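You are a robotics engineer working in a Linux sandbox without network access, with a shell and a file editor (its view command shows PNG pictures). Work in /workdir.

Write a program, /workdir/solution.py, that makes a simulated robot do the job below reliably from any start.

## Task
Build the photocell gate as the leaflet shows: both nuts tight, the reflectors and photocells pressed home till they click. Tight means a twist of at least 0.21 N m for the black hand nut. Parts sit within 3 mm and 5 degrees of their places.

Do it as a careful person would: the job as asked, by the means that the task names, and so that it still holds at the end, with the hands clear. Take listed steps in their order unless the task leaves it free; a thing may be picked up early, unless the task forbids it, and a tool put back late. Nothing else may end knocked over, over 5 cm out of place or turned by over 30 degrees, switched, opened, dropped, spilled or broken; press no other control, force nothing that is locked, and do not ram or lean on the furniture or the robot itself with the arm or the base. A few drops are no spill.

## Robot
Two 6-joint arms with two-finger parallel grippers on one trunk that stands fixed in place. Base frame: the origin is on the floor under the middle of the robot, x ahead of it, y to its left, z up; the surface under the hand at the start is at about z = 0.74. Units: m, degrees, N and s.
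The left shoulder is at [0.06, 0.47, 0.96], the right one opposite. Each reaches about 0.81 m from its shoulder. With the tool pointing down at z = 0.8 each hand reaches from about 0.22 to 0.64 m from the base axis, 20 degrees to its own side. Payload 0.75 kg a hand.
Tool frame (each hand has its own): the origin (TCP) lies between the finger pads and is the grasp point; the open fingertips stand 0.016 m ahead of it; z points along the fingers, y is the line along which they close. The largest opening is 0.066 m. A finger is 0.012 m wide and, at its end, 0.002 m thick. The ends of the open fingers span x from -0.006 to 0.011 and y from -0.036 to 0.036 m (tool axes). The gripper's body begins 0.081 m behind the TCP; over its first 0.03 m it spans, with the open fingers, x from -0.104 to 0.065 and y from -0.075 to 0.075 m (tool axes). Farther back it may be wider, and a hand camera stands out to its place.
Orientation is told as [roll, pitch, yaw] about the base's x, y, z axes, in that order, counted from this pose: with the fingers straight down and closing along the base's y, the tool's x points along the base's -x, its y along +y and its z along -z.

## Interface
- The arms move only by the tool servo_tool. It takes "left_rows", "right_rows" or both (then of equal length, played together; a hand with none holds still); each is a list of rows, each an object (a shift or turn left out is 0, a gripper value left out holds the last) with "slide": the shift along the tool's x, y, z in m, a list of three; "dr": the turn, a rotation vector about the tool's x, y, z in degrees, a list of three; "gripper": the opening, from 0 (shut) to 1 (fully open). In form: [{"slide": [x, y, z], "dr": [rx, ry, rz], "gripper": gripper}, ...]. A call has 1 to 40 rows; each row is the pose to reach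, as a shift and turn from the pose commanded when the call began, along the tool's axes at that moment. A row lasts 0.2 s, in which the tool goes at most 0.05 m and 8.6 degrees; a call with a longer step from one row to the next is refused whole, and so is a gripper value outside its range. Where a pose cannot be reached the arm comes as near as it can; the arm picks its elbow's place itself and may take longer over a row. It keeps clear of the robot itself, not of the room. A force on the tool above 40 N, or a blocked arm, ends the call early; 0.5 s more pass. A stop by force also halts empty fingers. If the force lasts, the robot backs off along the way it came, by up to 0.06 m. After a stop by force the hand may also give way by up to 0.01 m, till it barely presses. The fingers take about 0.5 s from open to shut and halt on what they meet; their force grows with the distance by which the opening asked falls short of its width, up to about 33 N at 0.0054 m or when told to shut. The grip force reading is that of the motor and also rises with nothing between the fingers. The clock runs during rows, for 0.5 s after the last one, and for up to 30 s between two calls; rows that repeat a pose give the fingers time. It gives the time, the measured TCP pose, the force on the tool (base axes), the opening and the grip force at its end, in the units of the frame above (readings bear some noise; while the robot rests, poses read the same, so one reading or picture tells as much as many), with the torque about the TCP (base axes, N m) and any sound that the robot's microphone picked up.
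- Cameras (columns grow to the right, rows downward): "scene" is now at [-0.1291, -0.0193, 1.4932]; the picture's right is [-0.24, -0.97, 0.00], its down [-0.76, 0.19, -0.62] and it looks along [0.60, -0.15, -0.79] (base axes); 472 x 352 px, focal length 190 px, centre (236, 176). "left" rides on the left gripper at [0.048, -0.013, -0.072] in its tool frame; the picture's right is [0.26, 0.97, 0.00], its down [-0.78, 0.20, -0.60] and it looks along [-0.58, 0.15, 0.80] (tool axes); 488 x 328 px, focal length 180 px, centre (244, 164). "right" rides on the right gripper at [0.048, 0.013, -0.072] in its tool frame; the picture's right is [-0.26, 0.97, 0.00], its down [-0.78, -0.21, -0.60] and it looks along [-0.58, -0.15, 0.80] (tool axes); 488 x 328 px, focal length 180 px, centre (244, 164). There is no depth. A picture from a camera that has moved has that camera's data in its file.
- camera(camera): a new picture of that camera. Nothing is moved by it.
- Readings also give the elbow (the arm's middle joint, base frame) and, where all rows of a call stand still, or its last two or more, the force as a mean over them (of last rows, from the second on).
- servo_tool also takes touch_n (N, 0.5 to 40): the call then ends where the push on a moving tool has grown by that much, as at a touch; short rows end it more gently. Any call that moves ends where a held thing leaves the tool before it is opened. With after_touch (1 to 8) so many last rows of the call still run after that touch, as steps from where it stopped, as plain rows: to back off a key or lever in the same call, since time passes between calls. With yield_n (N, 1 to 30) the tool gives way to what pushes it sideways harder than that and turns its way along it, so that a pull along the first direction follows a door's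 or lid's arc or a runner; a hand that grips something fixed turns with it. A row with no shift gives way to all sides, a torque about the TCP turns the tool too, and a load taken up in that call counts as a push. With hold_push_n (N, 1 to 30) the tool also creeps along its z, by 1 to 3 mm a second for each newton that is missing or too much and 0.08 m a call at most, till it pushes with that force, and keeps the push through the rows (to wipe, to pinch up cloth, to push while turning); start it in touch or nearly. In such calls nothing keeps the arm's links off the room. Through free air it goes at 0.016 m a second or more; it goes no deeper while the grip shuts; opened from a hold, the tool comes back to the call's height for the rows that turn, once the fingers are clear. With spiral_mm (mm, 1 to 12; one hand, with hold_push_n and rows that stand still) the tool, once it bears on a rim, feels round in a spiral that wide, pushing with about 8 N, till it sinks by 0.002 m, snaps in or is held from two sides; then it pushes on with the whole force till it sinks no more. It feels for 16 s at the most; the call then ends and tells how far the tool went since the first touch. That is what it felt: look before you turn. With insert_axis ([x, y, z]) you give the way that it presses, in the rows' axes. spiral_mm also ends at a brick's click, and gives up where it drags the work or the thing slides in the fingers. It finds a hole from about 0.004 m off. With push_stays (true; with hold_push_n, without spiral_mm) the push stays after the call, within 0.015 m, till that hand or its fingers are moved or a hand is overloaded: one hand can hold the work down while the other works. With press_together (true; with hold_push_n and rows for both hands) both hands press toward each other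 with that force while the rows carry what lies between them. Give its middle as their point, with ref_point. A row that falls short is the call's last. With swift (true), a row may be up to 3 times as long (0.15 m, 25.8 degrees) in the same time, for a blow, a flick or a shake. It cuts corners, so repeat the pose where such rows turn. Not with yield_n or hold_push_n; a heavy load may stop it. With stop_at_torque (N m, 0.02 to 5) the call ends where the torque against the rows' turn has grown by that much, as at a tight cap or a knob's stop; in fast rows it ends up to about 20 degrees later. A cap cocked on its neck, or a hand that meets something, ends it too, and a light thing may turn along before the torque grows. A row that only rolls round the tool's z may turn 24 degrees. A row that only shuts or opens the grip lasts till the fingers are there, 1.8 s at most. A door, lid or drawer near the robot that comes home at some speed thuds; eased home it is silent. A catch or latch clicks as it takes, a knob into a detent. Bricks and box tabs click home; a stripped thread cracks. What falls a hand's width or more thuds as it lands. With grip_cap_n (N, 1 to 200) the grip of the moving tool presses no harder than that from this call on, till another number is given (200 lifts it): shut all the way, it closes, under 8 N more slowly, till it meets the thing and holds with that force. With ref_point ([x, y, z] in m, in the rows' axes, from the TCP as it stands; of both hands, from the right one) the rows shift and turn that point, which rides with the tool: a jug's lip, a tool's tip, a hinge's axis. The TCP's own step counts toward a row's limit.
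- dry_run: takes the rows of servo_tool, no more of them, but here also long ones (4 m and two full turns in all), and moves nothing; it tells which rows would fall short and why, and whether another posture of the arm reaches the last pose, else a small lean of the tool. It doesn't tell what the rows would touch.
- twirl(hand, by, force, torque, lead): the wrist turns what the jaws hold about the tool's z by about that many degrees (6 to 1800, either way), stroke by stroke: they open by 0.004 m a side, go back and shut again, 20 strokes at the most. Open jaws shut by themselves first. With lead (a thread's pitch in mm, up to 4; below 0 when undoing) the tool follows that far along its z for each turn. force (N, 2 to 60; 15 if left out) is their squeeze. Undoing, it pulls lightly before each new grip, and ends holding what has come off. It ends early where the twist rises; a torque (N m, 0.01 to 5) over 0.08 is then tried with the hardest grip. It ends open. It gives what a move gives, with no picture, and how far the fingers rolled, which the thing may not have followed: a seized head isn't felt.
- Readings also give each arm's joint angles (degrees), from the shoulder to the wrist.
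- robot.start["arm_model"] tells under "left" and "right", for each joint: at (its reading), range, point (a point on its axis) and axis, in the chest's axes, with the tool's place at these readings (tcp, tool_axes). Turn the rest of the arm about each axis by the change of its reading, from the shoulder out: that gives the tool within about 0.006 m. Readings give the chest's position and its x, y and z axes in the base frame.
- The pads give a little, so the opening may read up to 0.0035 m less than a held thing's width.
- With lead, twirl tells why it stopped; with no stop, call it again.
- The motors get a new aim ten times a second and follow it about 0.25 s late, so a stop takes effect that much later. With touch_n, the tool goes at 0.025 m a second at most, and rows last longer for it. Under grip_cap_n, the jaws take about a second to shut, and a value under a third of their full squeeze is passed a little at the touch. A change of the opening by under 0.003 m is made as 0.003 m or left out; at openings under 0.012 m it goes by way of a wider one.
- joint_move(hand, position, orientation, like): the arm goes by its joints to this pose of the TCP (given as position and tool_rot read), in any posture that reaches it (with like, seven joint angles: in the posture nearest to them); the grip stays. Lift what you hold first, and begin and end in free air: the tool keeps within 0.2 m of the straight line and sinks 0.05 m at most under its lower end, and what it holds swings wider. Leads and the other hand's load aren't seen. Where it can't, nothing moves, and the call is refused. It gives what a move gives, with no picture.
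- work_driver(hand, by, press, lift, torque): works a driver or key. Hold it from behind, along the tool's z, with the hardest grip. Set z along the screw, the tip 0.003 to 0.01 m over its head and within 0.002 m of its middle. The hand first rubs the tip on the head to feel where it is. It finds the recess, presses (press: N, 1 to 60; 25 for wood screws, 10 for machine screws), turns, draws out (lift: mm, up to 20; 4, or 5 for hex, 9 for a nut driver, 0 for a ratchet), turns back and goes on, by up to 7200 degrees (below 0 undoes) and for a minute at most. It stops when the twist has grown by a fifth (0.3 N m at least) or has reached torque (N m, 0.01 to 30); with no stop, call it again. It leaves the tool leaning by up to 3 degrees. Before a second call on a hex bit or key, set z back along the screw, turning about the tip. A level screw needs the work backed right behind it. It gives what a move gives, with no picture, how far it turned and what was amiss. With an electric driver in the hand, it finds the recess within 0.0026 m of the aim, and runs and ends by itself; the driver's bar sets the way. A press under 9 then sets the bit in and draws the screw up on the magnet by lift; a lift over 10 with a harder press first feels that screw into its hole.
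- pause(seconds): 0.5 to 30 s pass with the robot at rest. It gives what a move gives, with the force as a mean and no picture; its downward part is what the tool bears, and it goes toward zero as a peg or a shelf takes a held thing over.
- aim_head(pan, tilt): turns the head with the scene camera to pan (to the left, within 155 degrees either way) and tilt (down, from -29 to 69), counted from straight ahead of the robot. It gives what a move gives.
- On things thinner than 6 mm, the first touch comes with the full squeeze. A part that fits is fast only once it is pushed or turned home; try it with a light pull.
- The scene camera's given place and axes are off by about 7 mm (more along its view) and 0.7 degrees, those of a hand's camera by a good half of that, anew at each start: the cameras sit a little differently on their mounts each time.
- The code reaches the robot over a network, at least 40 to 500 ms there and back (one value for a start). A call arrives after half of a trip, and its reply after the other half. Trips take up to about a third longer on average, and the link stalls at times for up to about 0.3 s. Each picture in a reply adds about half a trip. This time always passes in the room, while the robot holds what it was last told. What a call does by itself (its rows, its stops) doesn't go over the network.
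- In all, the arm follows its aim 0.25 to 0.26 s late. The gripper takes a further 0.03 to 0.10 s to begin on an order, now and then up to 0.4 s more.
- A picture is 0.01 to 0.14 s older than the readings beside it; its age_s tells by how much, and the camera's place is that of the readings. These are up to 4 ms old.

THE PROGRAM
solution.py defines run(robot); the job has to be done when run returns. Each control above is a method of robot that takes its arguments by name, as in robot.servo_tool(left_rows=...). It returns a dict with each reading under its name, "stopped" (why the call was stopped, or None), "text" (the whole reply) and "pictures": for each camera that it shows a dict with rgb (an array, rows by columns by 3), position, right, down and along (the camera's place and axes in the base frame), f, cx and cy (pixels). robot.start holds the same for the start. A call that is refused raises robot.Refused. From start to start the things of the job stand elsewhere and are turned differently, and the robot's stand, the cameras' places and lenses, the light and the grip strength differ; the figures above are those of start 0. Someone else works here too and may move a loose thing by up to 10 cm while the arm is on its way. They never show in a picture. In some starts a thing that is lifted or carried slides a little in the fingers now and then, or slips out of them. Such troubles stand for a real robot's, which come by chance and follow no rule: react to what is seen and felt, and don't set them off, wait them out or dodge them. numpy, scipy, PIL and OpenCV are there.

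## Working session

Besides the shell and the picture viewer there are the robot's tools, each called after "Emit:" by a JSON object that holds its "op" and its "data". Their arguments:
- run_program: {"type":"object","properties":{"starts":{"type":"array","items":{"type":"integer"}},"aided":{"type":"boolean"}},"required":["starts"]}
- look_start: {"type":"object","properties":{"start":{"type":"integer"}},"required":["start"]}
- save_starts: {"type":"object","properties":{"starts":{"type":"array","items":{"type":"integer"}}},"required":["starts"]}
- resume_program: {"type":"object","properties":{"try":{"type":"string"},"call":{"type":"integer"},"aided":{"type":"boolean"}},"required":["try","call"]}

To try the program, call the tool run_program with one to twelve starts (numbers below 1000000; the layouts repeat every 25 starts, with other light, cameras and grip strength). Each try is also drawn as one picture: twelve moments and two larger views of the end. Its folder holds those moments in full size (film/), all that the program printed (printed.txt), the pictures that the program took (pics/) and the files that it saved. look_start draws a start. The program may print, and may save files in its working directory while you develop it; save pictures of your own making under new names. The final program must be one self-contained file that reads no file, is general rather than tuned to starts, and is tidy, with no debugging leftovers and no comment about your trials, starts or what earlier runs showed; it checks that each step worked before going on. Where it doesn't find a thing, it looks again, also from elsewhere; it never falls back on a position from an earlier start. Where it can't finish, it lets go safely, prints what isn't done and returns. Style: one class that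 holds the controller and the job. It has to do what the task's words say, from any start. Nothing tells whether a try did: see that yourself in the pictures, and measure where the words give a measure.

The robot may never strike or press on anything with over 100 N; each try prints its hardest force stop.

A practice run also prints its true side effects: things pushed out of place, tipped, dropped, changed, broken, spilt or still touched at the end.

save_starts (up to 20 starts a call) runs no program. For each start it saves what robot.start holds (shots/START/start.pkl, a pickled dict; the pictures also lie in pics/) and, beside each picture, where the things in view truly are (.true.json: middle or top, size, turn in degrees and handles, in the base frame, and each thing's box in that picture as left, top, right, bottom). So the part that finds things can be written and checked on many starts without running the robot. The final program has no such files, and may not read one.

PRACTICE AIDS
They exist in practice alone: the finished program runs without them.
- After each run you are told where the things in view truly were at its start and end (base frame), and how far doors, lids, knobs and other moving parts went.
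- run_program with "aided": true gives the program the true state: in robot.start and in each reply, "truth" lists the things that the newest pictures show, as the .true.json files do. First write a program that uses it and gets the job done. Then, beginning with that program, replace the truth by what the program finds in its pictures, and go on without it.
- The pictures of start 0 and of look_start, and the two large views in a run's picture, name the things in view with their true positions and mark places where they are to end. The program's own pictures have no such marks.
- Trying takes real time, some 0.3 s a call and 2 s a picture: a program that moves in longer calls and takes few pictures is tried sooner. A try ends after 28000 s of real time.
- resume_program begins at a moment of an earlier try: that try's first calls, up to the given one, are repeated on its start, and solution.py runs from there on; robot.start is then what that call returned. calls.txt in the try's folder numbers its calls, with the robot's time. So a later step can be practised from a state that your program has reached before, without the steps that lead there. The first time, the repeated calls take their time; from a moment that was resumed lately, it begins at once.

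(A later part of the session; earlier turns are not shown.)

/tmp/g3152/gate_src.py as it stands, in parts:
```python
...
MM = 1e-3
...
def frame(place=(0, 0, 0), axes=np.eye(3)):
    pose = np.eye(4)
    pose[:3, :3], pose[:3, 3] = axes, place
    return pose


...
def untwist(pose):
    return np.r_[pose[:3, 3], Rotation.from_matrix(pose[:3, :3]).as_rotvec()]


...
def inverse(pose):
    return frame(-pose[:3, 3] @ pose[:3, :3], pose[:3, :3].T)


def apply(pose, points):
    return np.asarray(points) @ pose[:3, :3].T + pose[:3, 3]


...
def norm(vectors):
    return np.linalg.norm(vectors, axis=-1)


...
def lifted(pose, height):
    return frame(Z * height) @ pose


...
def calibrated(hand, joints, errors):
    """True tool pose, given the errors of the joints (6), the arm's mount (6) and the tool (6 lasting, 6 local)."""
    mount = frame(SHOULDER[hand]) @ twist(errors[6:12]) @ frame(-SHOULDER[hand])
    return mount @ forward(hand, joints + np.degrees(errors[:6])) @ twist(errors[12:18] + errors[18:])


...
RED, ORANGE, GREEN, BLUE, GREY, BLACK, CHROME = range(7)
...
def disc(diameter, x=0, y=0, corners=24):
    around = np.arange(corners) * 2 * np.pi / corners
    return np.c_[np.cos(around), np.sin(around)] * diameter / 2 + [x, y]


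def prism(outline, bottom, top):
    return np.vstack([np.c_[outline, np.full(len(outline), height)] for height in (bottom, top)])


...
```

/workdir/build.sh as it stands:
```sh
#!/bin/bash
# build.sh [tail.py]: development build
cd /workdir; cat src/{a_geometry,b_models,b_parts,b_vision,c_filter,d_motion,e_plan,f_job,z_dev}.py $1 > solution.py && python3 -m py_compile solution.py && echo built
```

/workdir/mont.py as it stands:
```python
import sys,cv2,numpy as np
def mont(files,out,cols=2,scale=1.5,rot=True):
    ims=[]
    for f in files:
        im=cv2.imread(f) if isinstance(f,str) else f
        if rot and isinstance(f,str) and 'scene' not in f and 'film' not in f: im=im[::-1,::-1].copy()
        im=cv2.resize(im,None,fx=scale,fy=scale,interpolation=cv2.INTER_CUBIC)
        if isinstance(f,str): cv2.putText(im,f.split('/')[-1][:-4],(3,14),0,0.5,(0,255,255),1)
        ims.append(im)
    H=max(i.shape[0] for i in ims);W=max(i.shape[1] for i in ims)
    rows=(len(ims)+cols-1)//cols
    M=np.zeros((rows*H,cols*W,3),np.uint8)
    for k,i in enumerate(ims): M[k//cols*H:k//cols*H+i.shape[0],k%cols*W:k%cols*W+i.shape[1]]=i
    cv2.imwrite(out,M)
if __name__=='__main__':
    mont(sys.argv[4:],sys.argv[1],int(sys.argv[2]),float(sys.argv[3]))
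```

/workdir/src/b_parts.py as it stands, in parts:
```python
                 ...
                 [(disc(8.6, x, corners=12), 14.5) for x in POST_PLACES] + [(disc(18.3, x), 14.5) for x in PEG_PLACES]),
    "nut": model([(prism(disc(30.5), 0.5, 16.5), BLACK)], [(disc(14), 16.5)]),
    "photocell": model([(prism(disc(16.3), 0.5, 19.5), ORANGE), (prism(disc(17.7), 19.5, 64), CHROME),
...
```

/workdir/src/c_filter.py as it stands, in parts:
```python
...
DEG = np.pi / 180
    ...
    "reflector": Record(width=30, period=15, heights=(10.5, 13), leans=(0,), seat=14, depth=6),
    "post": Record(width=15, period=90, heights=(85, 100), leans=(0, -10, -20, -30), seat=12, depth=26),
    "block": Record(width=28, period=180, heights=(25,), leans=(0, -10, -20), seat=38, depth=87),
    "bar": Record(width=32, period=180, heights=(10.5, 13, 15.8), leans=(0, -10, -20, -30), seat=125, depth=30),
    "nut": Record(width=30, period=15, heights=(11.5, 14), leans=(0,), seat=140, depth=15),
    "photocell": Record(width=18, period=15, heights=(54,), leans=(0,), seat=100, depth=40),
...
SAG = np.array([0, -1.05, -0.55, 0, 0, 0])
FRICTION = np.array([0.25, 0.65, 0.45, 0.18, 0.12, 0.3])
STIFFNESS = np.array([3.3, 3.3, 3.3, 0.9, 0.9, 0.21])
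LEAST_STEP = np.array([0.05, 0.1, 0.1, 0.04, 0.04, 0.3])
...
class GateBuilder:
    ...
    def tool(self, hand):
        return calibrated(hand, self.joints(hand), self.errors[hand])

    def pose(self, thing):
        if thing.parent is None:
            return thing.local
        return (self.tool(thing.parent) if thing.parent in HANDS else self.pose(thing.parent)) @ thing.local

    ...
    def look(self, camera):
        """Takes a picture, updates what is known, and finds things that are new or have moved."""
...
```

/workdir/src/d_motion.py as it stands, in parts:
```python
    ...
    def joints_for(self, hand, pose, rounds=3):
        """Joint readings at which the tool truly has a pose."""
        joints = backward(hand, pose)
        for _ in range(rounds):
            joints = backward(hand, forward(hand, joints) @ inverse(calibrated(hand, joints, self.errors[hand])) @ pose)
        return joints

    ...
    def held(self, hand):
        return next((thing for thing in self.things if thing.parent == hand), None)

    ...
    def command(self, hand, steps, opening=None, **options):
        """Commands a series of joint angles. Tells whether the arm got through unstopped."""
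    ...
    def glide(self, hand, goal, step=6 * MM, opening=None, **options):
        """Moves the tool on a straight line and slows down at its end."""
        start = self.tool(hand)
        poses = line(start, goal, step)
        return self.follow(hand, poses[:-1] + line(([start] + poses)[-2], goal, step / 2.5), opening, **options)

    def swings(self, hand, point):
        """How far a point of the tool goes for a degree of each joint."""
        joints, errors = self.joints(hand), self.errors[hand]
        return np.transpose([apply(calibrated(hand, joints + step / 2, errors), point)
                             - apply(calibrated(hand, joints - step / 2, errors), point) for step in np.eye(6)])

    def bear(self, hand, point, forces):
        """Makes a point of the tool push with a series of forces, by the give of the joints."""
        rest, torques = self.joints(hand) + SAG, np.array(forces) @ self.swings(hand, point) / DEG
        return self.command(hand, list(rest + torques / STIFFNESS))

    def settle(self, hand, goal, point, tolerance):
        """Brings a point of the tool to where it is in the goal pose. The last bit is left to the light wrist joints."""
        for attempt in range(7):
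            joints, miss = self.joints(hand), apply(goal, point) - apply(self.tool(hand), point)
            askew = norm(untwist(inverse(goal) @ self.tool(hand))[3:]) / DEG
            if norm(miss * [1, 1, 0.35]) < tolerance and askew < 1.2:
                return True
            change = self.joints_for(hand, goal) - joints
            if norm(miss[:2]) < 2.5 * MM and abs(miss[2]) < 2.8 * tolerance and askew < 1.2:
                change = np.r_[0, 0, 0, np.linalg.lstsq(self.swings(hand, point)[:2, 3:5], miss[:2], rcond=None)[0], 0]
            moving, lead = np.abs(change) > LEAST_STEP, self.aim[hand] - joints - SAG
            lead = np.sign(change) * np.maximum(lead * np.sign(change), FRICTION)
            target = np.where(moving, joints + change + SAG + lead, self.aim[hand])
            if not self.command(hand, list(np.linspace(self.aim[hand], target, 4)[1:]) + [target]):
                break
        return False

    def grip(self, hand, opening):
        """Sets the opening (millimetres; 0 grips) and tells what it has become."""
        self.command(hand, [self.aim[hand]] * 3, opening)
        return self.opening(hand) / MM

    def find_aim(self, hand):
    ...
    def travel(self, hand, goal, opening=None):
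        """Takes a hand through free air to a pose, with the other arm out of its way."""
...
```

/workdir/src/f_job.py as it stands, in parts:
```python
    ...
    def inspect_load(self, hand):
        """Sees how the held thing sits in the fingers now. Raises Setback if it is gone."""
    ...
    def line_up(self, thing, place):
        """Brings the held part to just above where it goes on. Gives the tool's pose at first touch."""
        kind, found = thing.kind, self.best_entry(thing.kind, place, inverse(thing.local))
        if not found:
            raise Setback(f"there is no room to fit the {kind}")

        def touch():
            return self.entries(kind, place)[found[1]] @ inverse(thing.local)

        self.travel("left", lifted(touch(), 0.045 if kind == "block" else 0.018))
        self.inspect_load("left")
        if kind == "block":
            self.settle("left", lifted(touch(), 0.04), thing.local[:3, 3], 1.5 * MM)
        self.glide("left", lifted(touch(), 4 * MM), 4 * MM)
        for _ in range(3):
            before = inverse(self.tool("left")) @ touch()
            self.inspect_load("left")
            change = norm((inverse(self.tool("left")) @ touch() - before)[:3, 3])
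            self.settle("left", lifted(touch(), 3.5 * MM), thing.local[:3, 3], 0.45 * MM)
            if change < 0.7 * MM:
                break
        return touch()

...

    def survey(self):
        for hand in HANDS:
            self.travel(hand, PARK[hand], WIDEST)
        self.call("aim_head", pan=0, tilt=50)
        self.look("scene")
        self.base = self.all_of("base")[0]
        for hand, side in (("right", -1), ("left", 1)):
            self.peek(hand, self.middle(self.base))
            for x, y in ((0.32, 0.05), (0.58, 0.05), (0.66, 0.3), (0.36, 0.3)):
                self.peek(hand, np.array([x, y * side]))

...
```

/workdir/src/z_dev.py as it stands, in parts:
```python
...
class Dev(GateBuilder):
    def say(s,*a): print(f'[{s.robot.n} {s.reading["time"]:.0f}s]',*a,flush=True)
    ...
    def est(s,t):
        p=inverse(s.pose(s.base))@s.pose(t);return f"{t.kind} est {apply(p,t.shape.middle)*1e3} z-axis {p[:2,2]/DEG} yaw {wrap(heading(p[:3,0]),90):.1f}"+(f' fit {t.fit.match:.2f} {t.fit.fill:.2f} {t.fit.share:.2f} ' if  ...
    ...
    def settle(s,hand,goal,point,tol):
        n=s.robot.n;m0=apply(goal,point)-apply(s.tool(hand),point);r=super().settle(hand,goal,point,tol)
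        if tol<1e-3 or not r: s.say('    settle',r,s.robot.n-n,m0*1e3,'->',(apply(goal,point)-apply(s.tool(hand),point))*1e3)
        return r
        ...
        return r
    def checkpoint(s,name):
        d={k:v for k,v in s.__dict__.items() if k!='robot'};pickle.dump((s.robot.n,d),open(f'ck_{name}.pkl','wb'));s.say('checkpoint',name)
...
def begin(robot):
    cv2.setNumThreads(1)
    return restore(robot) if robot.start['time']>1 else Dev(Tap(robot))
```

```bash
cd /workdir; cat > an14.py <<'EOF'
import pickle,sys,numpy as np
np.set_printoptions(linewidth=220,suppress=True,precision=2)
def load(f):
    L=[];f=open(f,'rb')
    while True:
        try: L.append(pickle.load(f))
        except EOFError: return L
if __name__=='__main__':
    L=load(f'runs/{sys.argv[1]}/moves.pkl');a,b=int(sys.argv[2]),int(sys.argv[3])
    for n,hand,q0,a0,steps,q1,F,T,known,kind in L:
        if a<=n<=b: print(n,len(steps),'dcmd',steps[-1]-a0,'dq',q1-q0,'lead',steps[-1]-q1,F)
    print(q1)
EOF
python3 an14.py 014_start3 197 208; python3 an14.py 014_start3 336 348;python3 an14.py 014_start3 453 465
```

```text
197 17 dcmd [-17.29 -20.71  40.9    0.29 -17.28   6.64] dq [-17.34 -22.3   39.84   0.38 -16.62   6.32] lead [-0.16 -0.36 -0.1  -0.04 -0.16  0.36] [1.1, -0.3, 2.3]
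199 6 dcmd [ 0.57  1.88  0.09 -0.35 -2.11  0.11] dq [-0.01  1.83  0.12 -0.28 -1.94  0.17] lead [ 0.42 -0.31 -0.14 -0.12 -0.33  0.3 ] [0.3, 1.1, 4.0]
201 4 dcmd [ 0.13  0.    0.44  0.46 -0.95  0.  ] dq [ 0.2   0.09  0.47  0.14 -1.38  0.24] lead [ 0.35 -0.4  -0.18  0.2   0.11  0.06] [2.6, -1.8, 1.9]
202 4 dcmd [ 0.    0.    0.   -0.55  0.19  0.  ] dq [ 0.01  0.05 -0.05 -0.41  0.32  0.01] lead [ 0.34 -0.46 -0.12  0.06 -0.02  0.05] [0.8, 0.6, 2.3]
203 4 dcmd [-0.67 -1.42  0.    0.55  0.26 -0.78] dq [ 0.03 -0.01  0.03  0.15  0.18 -0.16] lead [-0.37 -1.87 -0.15  0.46  0.06 -0.57] [3.3, -4.0, -5.2]
204 4 dcmd [-0.12 -0.17  0.    0.28 -0.24  0.  ] dq [-0.1  -0.12  0.02  0.28  0.19 -0.08] lead [-0.38 -1.93 -0.17  0.46 -0.37 -0.48] [2.5, -2.6, -5.2]
205 4 dcmd [ 0.    0.    0.    0.   -0.43  0.  ] dq [-0.2  -0.38  0.02  0.46 -0.65 -0.44] lead [-0.19 -1.55 -0.19  0.   -0.15 -0.04] [4.6, -5.6, -3.9]
206 4 dcmd [ 0.62  1.47  0.   -0.64  0.67  0.  ] dq [ 0.02  0.26  0.08 -0.37  0.28 -0.01] lead [ 0.41 -0.34 -0.27 -0.27  0.24 -0.03] [0.5, 0.2, 3.5]
207 4 dcmd [ 0.    0.    0.    0.78 -0.51  0.  ] dq [ 0.07  0.1   0.06  0.58 -0.4   0.05] lead [ 0.34 -0.44 -0.32 -0.06  0.13 -0.08] [-0.3, -1.2, 2.3]
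[ 17.38   9.46 106.6    0.95  64.88  87.27]
336 33 dcmd [ 45.94 -15.04  -2.87   0.39  20.11  24.77] dq [ 45.32 -16.46  -3.81   0.5   20.29  24.3 ] lead [ 0.32 -0.38  0.05 -0.11 -0.06  0.39] [1.7, -1.1, 3.0]
338 4 dcmd [ 0.1   0.32  0.82 -0.4  -1.08  0.  ] dq [ 0.14  0.58  0.5  -0.31 -0.84  0.25] lead [ 0.29 -0.64  0.37 -0.21 -0.3   0.14] [1.5, -1.1, 2.2]
339 11 dcmd [-0.25  2.37  3.58  0.   -6.12 -0.47] dq [ 0.06  2.13  3.94 -0.09 -6.08 -0.21] lead [-0.02 -0.4   0.01 -0.11 -0.35 -0.12] [0.0, -1.6, 3.9]
341 4 dcmd [ 0.    0.    0.   -0.18 -0.12  0.  ] dq [-0.04  0.01  0.43 -0.28 -0.53 -0.07] lead [ 0.02 -0.41 -0.42 -0.02  0.06 -0.04] [-0.4, 0.5, 1.1]
342 4 dcmd [ 0.    0.   -0.87  0.49  0.26  0.  ] dq [-0.02  0.11 -0.16  0.27  0.37 -0.1 ] lead [ 0.04 -0.53 -1.13  0.2  -0.04  0.06] [-7.0, 7.4, -1.6]
343 4 dcmd [ 0.   -1.31 -0.13  0.   -0.24  0.56] dq [ 0.03 -0.09 -0.24  0.12 -0.17  0.29] lead [ 0.01 -1.75 -1.02  0.07 -0.11  0.33] [1.0, -1.0, -4.9]
344 4 dcmd [ 0.    0.    0.   -0.43  0.39  0.  ] dq [-0.03 -0.2  -0.02 -0.3   0.13 -0.01] lead [ 0.03 -1.55 -1.   -0.06  0.15  0.34] [1.2, 0.2, -6.2]
345 4 dcmd [ 0.    1.3   1.03  0.43 -0.39  0.  ] dq [ 0.05  0.01  0.16  0.21 -0.06  0.37] lead [-0.01 -0.26 -0.13  0.16 -0.18 -0.02] [1.1, -0.9, 2.8]
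346 4 dcmd [ 0.    0.    0.   -0.47 -0.05  0.  ] dq [-0.02  0.18  0.4  -0.33 -0.53 -0.13] lead [ 0.01 -0.44 -0.53  0.02  0.31  0.11] [2.0, -2.5, 2.0]
347 4 dcmd [ 0.    0.   -0.9   0.47  0.47  0.  ] dq [ 0.03  0.04 -0.24  0.27  0.74  0.06] lead [-0.02 -0.48 -1.19  0.22  0.04  0.04] [-4.0, 4.5, -0.7]
[ 17.38   9.46 106.6    0.95  64.88  87.27]
454 30 dcmd [-42.54 -41.07  41.16  -1.07   0.32  88.3 ] dq [-42.27 -41.86  40.33  -1.24   0.48  88.12] lead [-0.45 -1.65  0.34  0.12 -0.41  0.17] [10.8, -3.7, -0.7]
456 7 dcmd [ 1.11  2.51  1.19 -1.34 -2.16  1.35] dq [ 0.34  1.15  1.38 -1.14 -2.32  1.13] lead [ 0.32 -0.29  0.15 -0.08 -0.24  0.39] [2.3, -0.4, 3.1]
458 4 dcmd [ 0.3   0.12  0.28 -0.48 -0.12  0.6 ] dq [ 0.28  0.42  0.28 -0.45  0.08  0.56] lead [ 0.34 -0.59  0.15 -0.11 -0.44  0.43] [-3.3, 1.9, 0.7]
459 4 dcmd [ 0.   -1.41  0.    0.36 -0.2   0.  ] dq [ 0.03 -0.42  0.17  0.25 -0.34  0.12] lead [ 0.31 -1.58 -0.02 -0.01 -0.3   0.31] [6.3, -2.1, -2.8]
460 4 dcmd [ 0.    0.    0.   -0.38 -0.09  0.  ] dq [ 0.07 -0.11  0.01 -0.08 -0.41  0.11] lead [ 0.24 -1.47 -0.03 -0.3   0.02  0.2 ] [8.6, -3.4, -0.6]
461 4 dcmd [ 0.    0.    0.   -0.26  0.44  0.  ] dq [-0.03 -0.03  0.03 -0.57  0.68  0.21] lead [ 0.27 -1.44 -0.07  0.01 -0.22 -0.01] [3.7, -0.8, -2.6]
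462 4 dcmd [ 0.    0.    0.    0.54 -0.39  0.  ] dq [ 0.08  0.02  0.05  0.36 -0.65  0.03] lead [ 0.19 -1.46 -0.11  0.2   0.05 -0.04] [7.9, -2.1, -1.9]
463 4 dcmd [ 0.    0.    0.   -0.52  0.27  0.  ] dq [-0.   -0.11  0.17 -0.24  0.53 -0.  ] lead [ 0.19 -1.34 -0.29 -0.08 -0.22 -0.04] [0.6, 0.0, -2.2]
464 4 dcmd [ 0.    0.    0.    0.36 -0.58  0.  ] dq [ 0.01 -0.03 -0.01  0.25 -0.65  0.  ] lead [ 0.19 -1.31 -0.27  0.03 -0.15 -0.04] [3.7, -0.1, -2.3]
[ 17.38   9.46 106.6    0.95  64.88  87.27]
```

```bash
cd /workdir; ls runs/014_start3/seen | tail -8; python3 -c "
from mont import *
mont(['runs/014_start3/seen/0455.jpg','runs/014_start3/seen/0465.jpg','runs/014_start3/seen/0413.jpg','runs/014_start11/seen/0432.jpg'],'/tmp/m.png',2,1,False)"
```

```text
0442.jpg
0445.jpg
0447.jpg
0451.jpg
0455.jpg
0457.jpg
0465.jpg
0467.jpg
```

View /tmp/m.png

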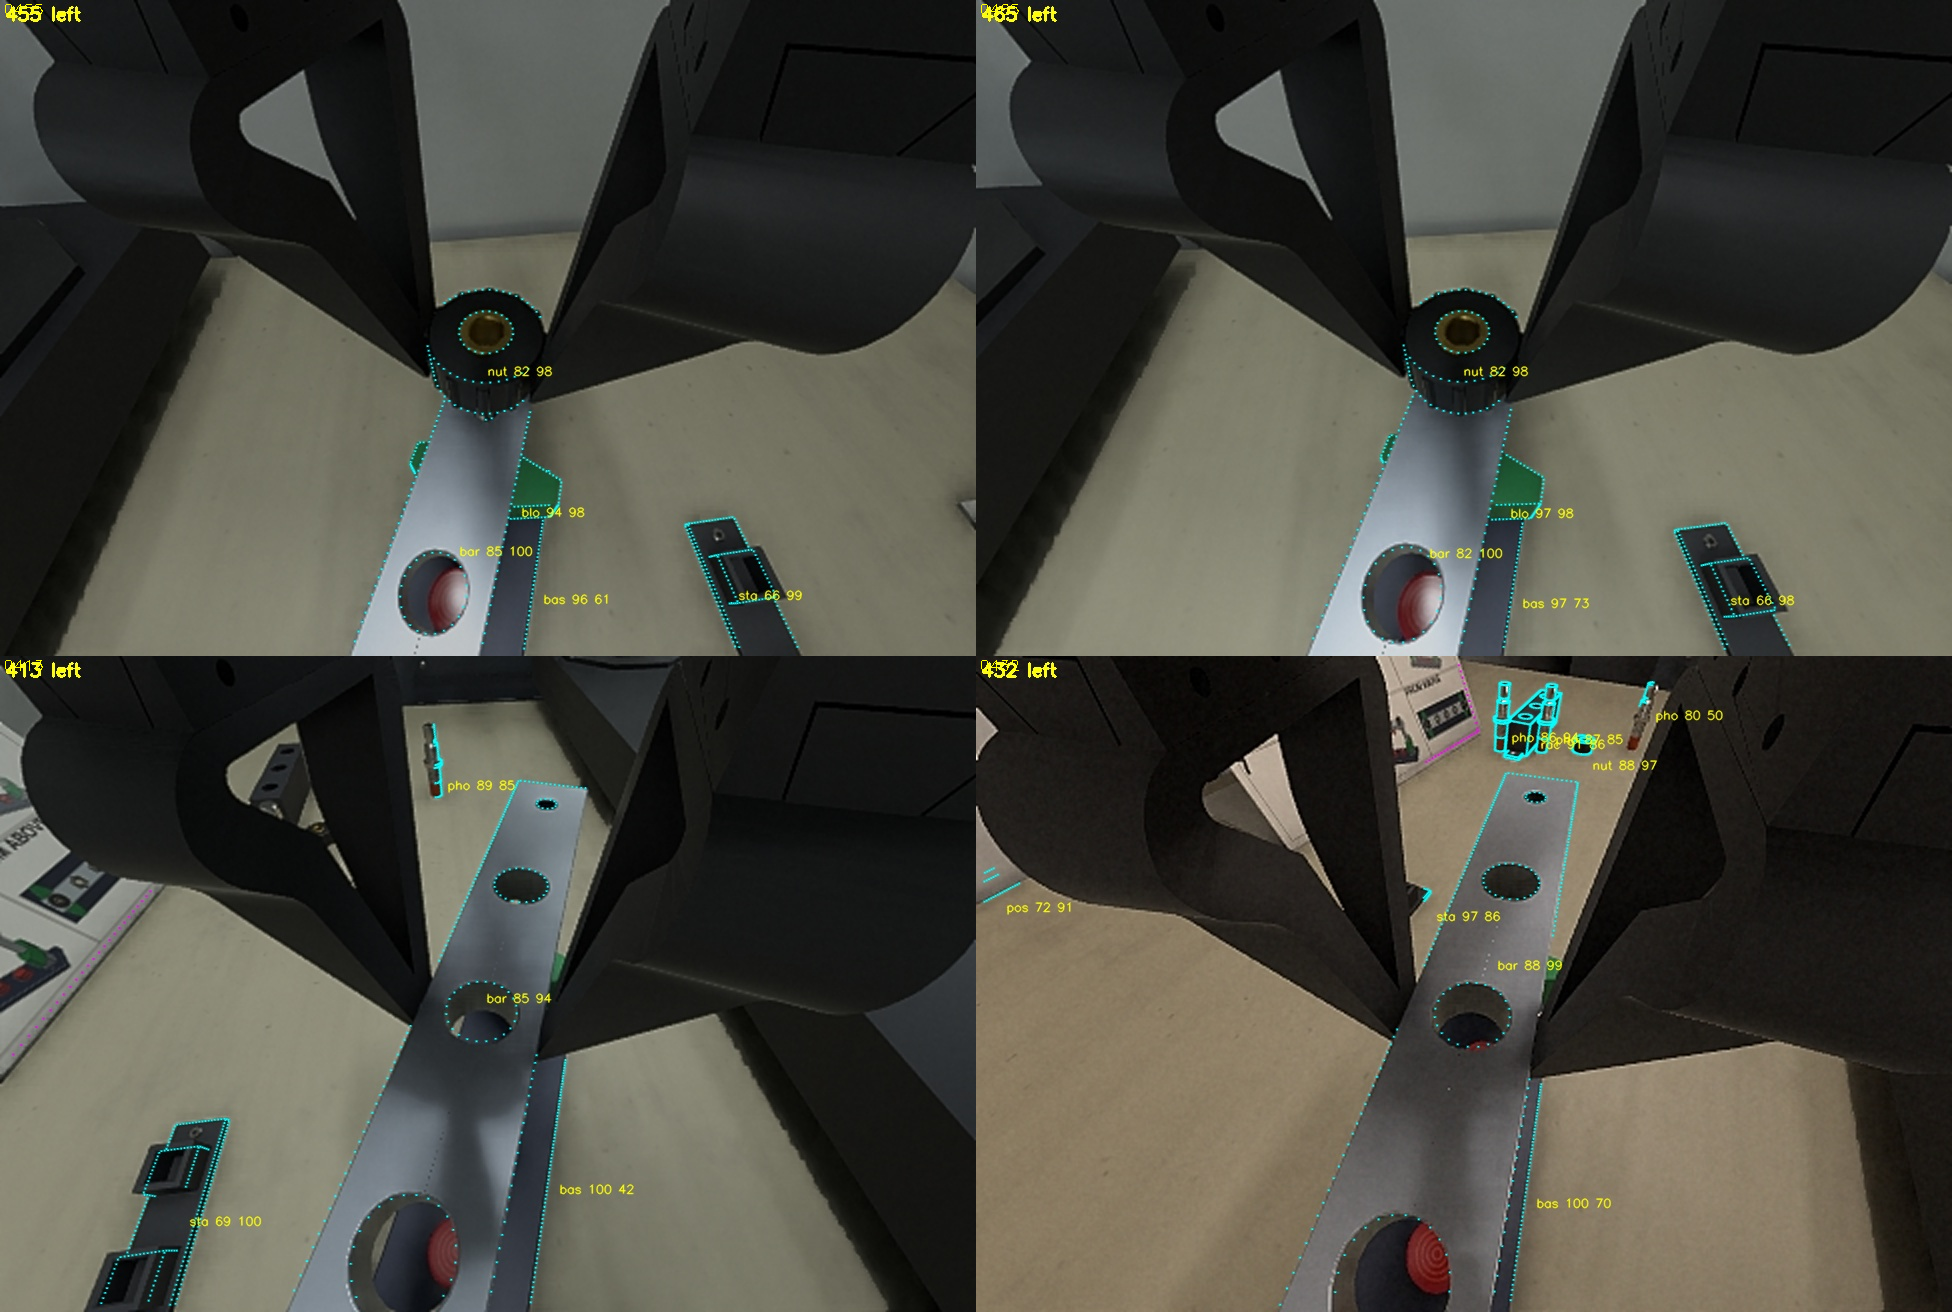

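```bash
cd /workdir; cat > crop.py <<'EOF'
import pickle,sys,cv2,numpy as np
from an14 import load
def pics(run):
    out={};L=load(f'runs/{run}/replies.pkl')
    for n,(name,k,r) in enumerate(L):
        if name=='camera': out[n]=(k['camera'],r['pictures'][k['camera']],r)
    return out
def crop(p,box,scale,gamma=.6):
    im=p[1]['rgb'][...,::-1]
    if p[0]!='scene': im=im[::-1,::-1]
    x,y,w,h=box;im=(255*(im[y:y+h,x:x+w]/255.)**gamma).astype(np.uint8)
    return cv2.resize(im,None,fx=scale,fy=scale,interpolation=cv2.INTER_CUBIC)
EOF
python3 -c "
from crop import *
P=pics('014_start3')
cv2.imwrite('/tmp/m.png',np.vstack([np.hstack([crop(P[n],(195,125,100,100),7) for n in r]) for r in ((447,451),(455,467))]))"
```

```text
(no output)
```

View /tmp/m.png

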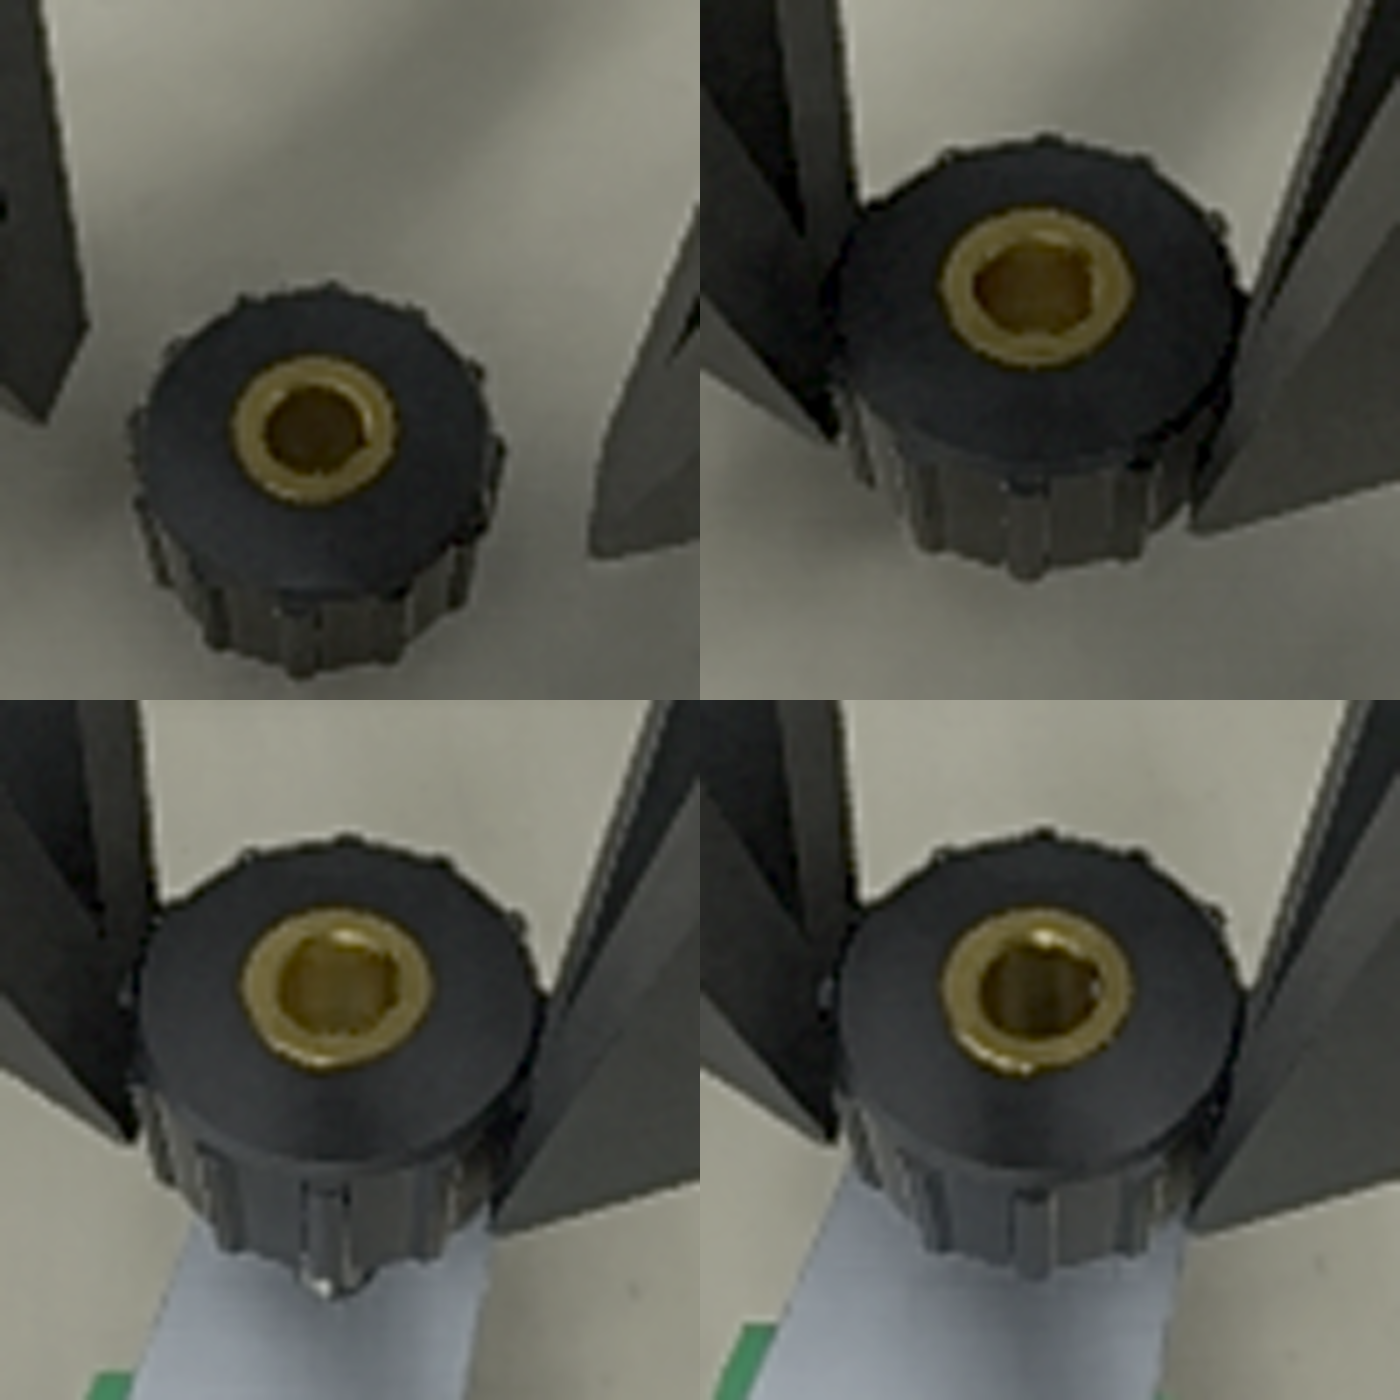

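```bash
cd /workdir; python3 - <<'EOF'
p='src/b_parts.py';s=open(p).read()
s=s.replace('''prism(disc(30.5), 0.5, 16.5), BLACK)], [(disc(14), 16.5)]''','''prism(disc(29.7), 0.5, 16.5), BLACK)], [(disc(14), 16.5)]''')
open(p,'w').write(s)
p='src/c_filter.py';s=open(p).read()
s=s.replace("seat=12, depth=26","seat=13.7, depth=24").replace("seat=38, depth=87","seat=38, depth=89").replace("seat=125, depth=30","seat=127, depth=30").replace("seat=140, depth=15","seat=142, depth=15")
s=s.replace("0.45, 0.18, 0.12, 0.3])","0.45, 0.12, 0.05, 0.25])")
open(p,'w').write(s)
p='src/d_motion.py';s=open(p).read()
a=s.index("    def swings(");b=s.index("    def grip(")
s=s[:a]+'''    def swings(self, hand, point):
        """For a degree of each joint: how far a point of the tool goes, and how far the tool turns about the upright."""
        joints, columns = self.joints(hand), []
        for step in np.eye(6) / 2:
            before, after = (calibrated(hand, joints + side * step, self.errors[hand]) for side in (-1, 1))
            columns.append(np.r_[apply(after, point) - apply(before, point), untwist(after @ inverse(before))[5]])
        return np.transpose(columns)

    def nudges(self, hand, point, shifts):
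        """Turns of the wrist's light joints that shift a point of the tool sideways."""
        return np.array(shifts) @ np.pad(np.linalg.pinv(self.swings(hand, point)[[0, 1, 3], 3:])[:, :2].T, ((0, 0), (3, 0)))

    def bear(self, hand, point, forces, shifts=((0, 0),)):
        """Bears down with a point of the tool, by the give of the joints: a series of forces, and shifts sideways."""
        yields = -np.outer(forces, self.swings(hand, point)[2]) / DEG / STIFFNESS
        return self.command(hand, list(self.joints(hand) + SAG + yields + self.nudges(hand, point, shifts)))

    def settle(self, hand, goal, point, tolerance):
        """Brings a point of the tool to where it is in the goal pose. The last bit is left to the wrist."""
        for _ in range(5):
            joints, miss = self.joints(hand), apply(goal, point) - apply(self.tool(hand), point)
            near = abs(miss[2]) < 2.5 * MM and norm(untwist(inverse(goal) @ self.tool(hand))[3:]) < 1.2 * DEG
            if near and norm(miss[:2]) < tolerance:
                return
            change = self.joints_for(hand, goal) - joints
            if near and norm(miss[:2]) < 2.5 * MM:
                change = 0.8 * self.nudges(hand, point, miss[:2])
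            lead, way = self.aim[hand] - joints - SAG, np.sign(change)
            target = joints + SAG + np.where(np.abs(change) > LEAST_STEP, change + way * np.maximum(way * lead, FRICTION), 0.5 * lead)
            if not self.command(hand, list(np.linspace(self.aim[hand], target, 4)[1:]) + [target]):
                return

'''+s[b:]
open(p,'w').write(s)
p='src/f_job.py';s=open(p).read()
a=s.index('''        self.travel("left", lifted(touch(), 0.045''');b=s.index("    def survey(")
s=s[:a]+'''        # The bar and the nut hide their places from the camera, so these are first looked at from aside.
        aside = frame((-0.025, 0.035, 0) if kind in ("bar", "nut") else (0, 0, 0))
        self.travel("left", lifted(touch(), 0.045 if kind == "block" else 0.018) @ aside)
        self.inspect_load("left")
        if kind in ("block", "bar", "nut"):
            self.glide("left", lifted(touch(), 0.036 if kind == "block" else 0.013))
        self.glide("left", lifted(touch(), 5 * MM), 4 * MM)
        for _ in range(3):
            before = inverse(self.tool("left")) @ touch()
            self.inspect_load("left")
            change = norm((inverse(self.tool("left")) @ touch() - before)[:3, 3])
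            self.settle("left", lifted(touch(), 4 * MM), thing.local[:3, 3], 0.7 * MM)
            if change < 1.2 * MM:
                break
        return touch()

    def feel_in(self, thing, touch, enough):
        """Lowers the held part from its first touch, circling where it bears on a rim. Tells whether it has sunk in."""
        foot, share = thing.local[:3, 3], np.linspace(0, 1, 36)
        self.glide("left", lifted(touch, -1.5 * MM), 2.5 * MM)
        for width in (0, 0, 4 * MM, 6 * MM, 8 * MM, 0):
            miss = apply(touch, foot) - apply(self.tool("left"), foot)
            if miss[2] > enough:
                return True
            spiral = np.r_[width * share[:, None] * np.c_[np.cos(share * 28), np.sin(share * 28)], np.zeros((3, 2))]
            self.bear("left", foot, [10], miss[:2] + (spiral if width else spiral[-3:]))
        return False

'''+s[b:]
open(p,'w').write(s)
p='src/z_dev.py';s=open(p).read()
s=s.replace('''        if tol<1e-3 or not r: s.say('    settle',r,''','''        if tol<1e-3 or s.robot.n-n>3: s.say('    settle',''')
s=s.replace('''    def checkpoint(s,name):''','''    def bear(s,hand,point,forces,shifts=((0,0),)):
        p0=apply(s.tool(hand),point);r=super().bear(hand,point,forces,shifts);t=s.held(hand)
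        s.say('    bear',forces[-1],'w %.0f'%(np.ptp(np.array(shifts)[:,0])*500),'moved',(apply(s.tool(hand),point)-p0)*1e3,'foot',apply(inverse(s.pose(s.base))@s.tool(hand),point)*1e3,s.reading[hand+'_ft_force']);return r
    def checkpoint(s,name):''')
open(p,'w').write(s)
EOF
cat > t4.py <<'EOF'
def run(robot):
    g=begin(robot);t=g.held('left');kind=t.kind;place={'bar':0,'nut':-108}[kind]
    for k in range(4):
        touch=g.line_up(t,place);g.look('left');g.say(g.est(t))
        r=g.feel_in(t,touch,6*MM);g.look('left');g.say(r,g.est(t))
        g.bear('left',t.local[:3,3],[0]);g.glide('left',lifted(touch,15*MM),4*MM)
EOF
./build.sh t4.py; grep -h "checkpoint bar\|checkpoint nut" runs/014_*/printed.txt
```

```text
built
[409 746s] checkpoint bar0
[388 638s] checkpoint bar0
[452 742s] checkpoint nut-108
[369 753s] checkpoint bar0
```

Emit:
{"op": "resume_program", "data": {"try": "014_start11", "call": 409, "aided": true}}

```text
start 11: the program ran to its end; ended at 851 s after 56 calls; force stops 0; side effects: gate bar is still touched; picture: runs/015_start11/film.png
truly, at the start (base frame, m): gate base middle [0.475, 0.045, 0.759], turned -88.0 degrees; gate post middle [0.56, 0.296, 0.816], turned -90.0 degrees; guide block middle [0.487, 0.239, 0.755], turned 149.0 degrees; gate post middle [0.56, 0.244, 0.816], turned -90.0 degrees; guide block middle [0.344, 0.157, 0.755], turned 114.0 degrees; cross bar middle [0.591, 0.072, 0.747], turned -98.0 degrees; black hand nut middle [0.376, -0.057, 0.748], turned -166.0 degrees; black hand nut middle [0.492, -0.205, 0.748], turned -122.0 degrees; barrel photocell middle [0.611, -0.14, 0.785], turned 149.0 degrees; reflector middle [0.534, -0.322, 0.747], turned 129.0 degrees; barrel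 photocell middle [0.421, -0.251, 0.783], turned -168.0 degrees; reflector middle [0.336, -0.19, 0.747], turned -48.0 degrees; barrel photocell middle [0.552, -0.173, 0.783], turned 76.0 degrees; reflector middle [0.387, 0.054, 0.747], turned -50.0 degrees
truly, at the end (base frame, m): gate base middle [0.405, 0.424, 0.759], turned -79.0 degrees; gate post middle [0.384, 0.53, 0.825], turned -79.0 degrees; guide block middle [0.384, 0.531, 0.793], turned -79.0 degrees; gate post middle [0.425, 0.318, 0.825], turned 11.0 degrees; guide block middle [0.425, 0.318, 0.793], turned 101.0 degrees; cross bar middle [0.403, 0.426, 0.917], turned -79.0 degrees; black hand nut middle [0.376, -0.057, 0.748], turned -166.0 degrees; black hand nut middle [0.492, -0.205, 0.748], turned -122.0 degrees; barrel photocell middle [0.611, -0.14, 0.785], turned 149.0 degrees; reflector middle [0.395, 0.475, 0.761], turned -113.0 degrees; barrel photocell middle [0.421, -0.251, 0.783], turned -168.0 degrees; reflector middle [0.405, 0.424, 0.761], turned 12.0 degrees; barrel photocell middle [0.552, -0.173, 0.783], turned 76.0 degrees; reflector middle [0.414, 0.373, 0.761], turned -23.0 degrees
.1 fit 0.90 0.99 0.58 TRUE [  2.2   0.6 166. ] tilt 0 yaw 0
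[419 765s]     bear 10 w 0 moved [-2.6 -0.4 -4.7] foot [ -0.1   2.3 149.2] [-0.8, 0.2, 0.7]
[420 765s] True bar est [ -0.2   2.4 156.7] z-axis [ 0. -0.] yaw 0.3 fit 0.54 0.89 0.58 TRUE [  2.7   3.5 157. ] tilt 4 yaw 0
[421 767s]     bear 0 w 0 moved [ 0.2  0.1 -0.1] foot [ -0.1   2.2 149.1] [2.4, 1.1, -1.6]
[428 779s]     settle 1 [ 0.5 -0.4 -0.3] -> [ 0.2 -0.5  2. ]
[429 779s] bar est [  0.3   0.2 164.7] z-axis [-0.1 -0. ] yaw -0.0 fit 0.88 0.99 0.59 TRUE [  2.3   1.6 165. ] tilt 1 yaw 0
[431 782s]     bear 10 w 0 moved [-0.3 -0.1 -0.1] foot [ -0.5  -1.4 156.3] [2.9, -1.2, 10.3]
[432 783s]     bear 10 w 0 moved [-0.1 -0.   0. ] foot [ -0.4  -1.3 156.3] [2.5, -0.5, 11.4]
[433 792s]     bear 10 w 4 moved [-1.7  0.9 -0.1] foot [  0.8   0.1 156.2] [-1.7, 0.5, 9.6]
[434 801s]     bear 10 w 5 moved [ 0.2 -0.5 -0.5] foot [  0.2   0.1 155.7] [0.9, 0.1, 9.3]
[435 809s]     bear 10 w 7 moved [ 0.2  1.4 -1. ] foot [  1.5  -0.3 154.8] [1.4, 0.1, 9.6]
[436 811s]     bear 10 w 0 moved [ 0.6 -0.3 -0.1] foot [  1.1  -0.8 154.7] [1.1, -0.1, 9.9]
[437 811s] False bar est [  1.1  -0.6 162.3] z-axis [-0.4  0.6] yaw 0.1 fit 0.72 0.99 0.59 TRUE [  4.1   0.2 164. ] tilt 0 yaw 0
[438 812s]     bear 0 w 0 moved [ 0.1 -0.2  0.5] foot [  0.9  -0.7 155.3] [-0.6, 0.0, 0.0]
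[445 824s]     settle 1 [0.8 0.8 0.3] -> [-0.3  0.   0.6]
[446 824s] bar est [ -0.3  -0.2 166.2] z-axis [-0.3  0.4] yaw -0.1 fit 0.88 0.99 0.58 TRUE [  2.2   0.6 166. ] tilt 0 yaw 0
[448 827s]     bear 10 w 0 moved [-2.1  0.2 -3.4] foot [ -0.6   2.1 151.3] [1.9, 0.5, 3.4]
[449 829s]     bear 10 w 0 moved [ 0.2 -0.4 -3. ] foot [ -1.    1.9 148.3] [1.2, -0.5, 3.2]
[450 829s] True bar est [ -1.1   2.  155.8] z-axis [0.1 0.1] yaw -0.1 fit 0.44 0.90 0.58 TRUE [  1.6   2.8 156. ] tilt 4 yaw -1
[451 830s]     bear 0 w 0 moved [-0.1 -0.4 -0.3] foot [ -1.5   2.1 148. ] [0.2, -0.9, -4.6]
[458 842s]     settle 1 [-0.2  0.5  0.4] -> [ 0.3 -0.2  1.9]
[459 842s] bar est [ -0.1   0.6 164.9] z-axis [ 0.  -0.2] yaw 0.3 fit 0.88 1.00 0.59 TRUE [  2.3   1.6 165. ] tilt 1 yaw 0
[461 846s]     bear 10 w 0 moved [-2.5  0.  -3.9] foot [ -0.1   1.8 149.6] [2.0, -0.3, 3.0]
[462 847s]     bear 10 w 0 moved [ 0.3 -0.3 -2.9] foot [ -0.5   1.5 146.7] [0.7, -0.2, 2.4]
[463 847s] True bar est [ -0.5   1.5 154.2] z-axis [ 0.2 -0.3] yaw -0.2 fit 0.43 0.89 0.59 TRUE [  2.5   2.6 155. ] tilt 5 yaw 0
[464 849s]     bear 0 w 0 moved [ 0.1 -0.5 -0.5] foot [ -1.    1.5 146.2] [1.5, -0.7, -4.1]
```

Emit:
{"op": "resume_program", "data": {"try": "014_start3", "call": 452, "aided": true}}

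```text
start 3: the program ran to its end; ended at 863 s after 59 calls; force stops 0; side effects: gate nut is still touched; picture: runs/016_start3/film.png
truly, at the start (base frame, m): gate base middle [0.41, 0.052, 0.759], turned -3.0 degrees; gate post middle [0.56, 0.296, 0.816], turned -90.0 degrees; guide block middle [0.262, 0.256, 0.755], turned -24.0 degrees; gate post middle [0.56, 0.244, 0.816], turned -90.0 degrees; guide block middle [0.485, 0.165, 0.755], turned -11.0 degrees; cross bar middle [0.61, 0.059, 0.747], turned -81.0 degrees; black hand nut middle [0.529, -0.119, 0.748], turned 174.0 degrees; black hand nut middle [0.703, -0.182, 0.748], turned 120.0 degrees; barrel photocell middle [0.387, -0.217, 0.783], turned -116.0 degrees; reflector middle [0.445, -0.137, 0.747], turned 144.0 degrees; barrel photocell middle [0.538, -0.043, 0.783], turned -89.0 degrees; reflector middle [0.367, -0.281, 0.747], turned 156.0 degrees; barrel photocell middle [0.527, -0.251, 0.783], turned -87.0 degrees; reflector middle [0.53, -0.301, 0.747], turned -128.0 degrees
truly, at the end (base frame, m): gate base middle [0.375, 0.257, 0.759], turned 68.0 degrees; gate post middle [0.335, 0.156, 0.825], turned -112.0 degrees; guide block middle [0.415, 0.357, 0.793], turned 70.0 degrees; gate post middle [0.415, 0.357, 0.825], turned -21.0 degrees; guide block middle [0.335, 0.156, 0.793], turned 68.0 degrees; cross bar middle [0.375, 0.257, 0.875], turned -112.0 degrees; black hand nut middle [0.415, 0.357, 0.923], turned -1.0 degrees; black hand nut middle [0.703, -0.182, 0.748], turned 120.0 degrees; barrel photocell middle [0.387, -0.217, 0.783], turned -116.0 degrees; reflector middle [0.394, 0.305, 0.761], turned -163.0 degrees; barrel photocell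 middle [0.538, -0.043, 0.783], turned -89.0 degrees; reflector middle [0.375, 0.257, 0.761], turned -164.0 degrees; barrel photocell middle [0.527, -0.251, 0.783], turned -87.0 degrees; reflector middle [0.355, 0.208, 0.761], turned -90.0 degrees
. ] z-axis [-0.1  0.5] yaw 14.8 fit 0.41 0.99 0.76 TRUE [-107.7   -0.4  159. ] tilt 0 yaw 18
[464 768s]     bear 0 w 0 moved [ 0.2 -0.1 -0.1] foot [-108.4    1.4  147.4] [-2.2, 0.7, -3.8]
[471 778s]     settle 1 [-0.4  0.9 -1.5] -> [-0.2  0.4 -1.4]
[472 778s] nut est [-108.     1.1  167.5] z-axis [-1.  -0.3] yaw 15.0 fit 0.84 0.99 0.77 TRUE [-107.3   -1.3  169. ] tilt 2 yaw 18
[474 781s]     bear 10 w 0 moved [-1.8 -1.8 -3.7] foot [-106.8    0.4  149.1] [1.7, 0.2, 1.9]
[475 783s]     bear 10 w 0 moved [ 0.3  0.1 -0.2] foot [-107.     0.6  148.9] [0.7, -0.3, 8.0]
[476 791s]     bear 10 w 4 moved [ 0.8  0.9 -0.8] foot [-108.2    1.   148.1] [1.6, -0.7, 7.1]
[477 799s]     bear 10 w 5 moved [-1.4  0.4 -1.3] foot [-108.1   -0.4  146.9] [-2.1, 1.3, 6.5]
[478 799s] True nut est [-107.8    0.8  154.9] z-axis [-0.1  1.1] yaw 14.8 fit 0.29 0.99 0.77 TRUE [-107.    -2.2  159. ] tilt 1 yaw 20
[479 801s]     bear 0 w 0 moved [ 0.3 -0.2 -0.2] foot [-107.7    1.   146.2] [2.3, -0.8, -3.2]
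[486 811s]     settle 1 [ 0.   0.2 -2.7] -> [-0.1  0.1 -0.1]
[487 811s] nut est [-107.9    1.3  166.1] z-axis [-0.1  0. ] yaw 14.7 fit 0.82 0.99 0.75 TRUE [-107.7   -0.4  167. ] tilt 3 yaw 19
[489 814s]     bear 10 w 0 moved [-1.6  1.4 -3.5] foot [-107.3   -0.4  149.1] [1.5, -0.2, 2.5]
[490 815s]     bear 10 w 0 moved [ 0.4 -0.  -0.1] foot [-107.4   -0.   149. ] [1.2, 0.3, 8.0]
[491 824s]     bear 10 w 4 moved [ 0.   0.3 -0.7] foot [-107.7   -0.1  148.4] [-2.6, 0.1, 4.9]
[492 832s]     bear 10 w 5 moved [-0.8 -0.1 -2.3] foot [-107.4   -0.8  146.1] [-0.5, 0.6, 5.6]
[493 832s] True nut est [-107.8    0.8  154.3] z-axis [-0.2  1.3] yaw 14.8 fit 0.24 0.97 0.75 TRUE [-107.    -2.2  159. ] tilt 1 yaw 20
[494 833s]     bear 0 w 0 moved [-0.  -0.1 -0.1] foot [-107.7    0.6  145.7] [0.8, -0.1, -1.0]
[503 846s]     settle 3 [ 0.7  1.5 -1.8] -> [-0.1 -0.2  0.4]
[504 846s] nut est [-108.2    1.3  165.7] z-axis [-0.3 -0. ] yaw 15.1 fit 0.79 0.99 0.75 TRUE [-107.3   -1.3  167. ] tilt 3 yaw 21
[506 850s]     bear 10 w 0 moved [-1.7  0.2 -3.2] foot [-107.4    0.1  150.5] [0.6, -0.5, 3.1]
[507 851s]     bear 10 w 0 moved [-0.4  0.1 -1.7] foot [-107.3   -0.4  148.8] [-0.4, 0.1, 7.2]
[508 859s]     bear 10 w 4 moved [ 0.5  0.6 -1.7] foot [-108.1   -0.1  147.1] [1.2, -0.5, 7.4]
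[509 859s] True nut est [-108.     0.6  155.3] z-axis [-0.3  1. ] yaw 15.3 fit 0.28 0.99 0.75 TRUE [-107.    -2.2  159. ] tilt 1 yaw 22
[510 860s]     bear 0 w 0 moved [-0.  -0.1 -0.1] foot [-107.9    0.5  146.7] [-1.3, 1.4, -1.4]
```

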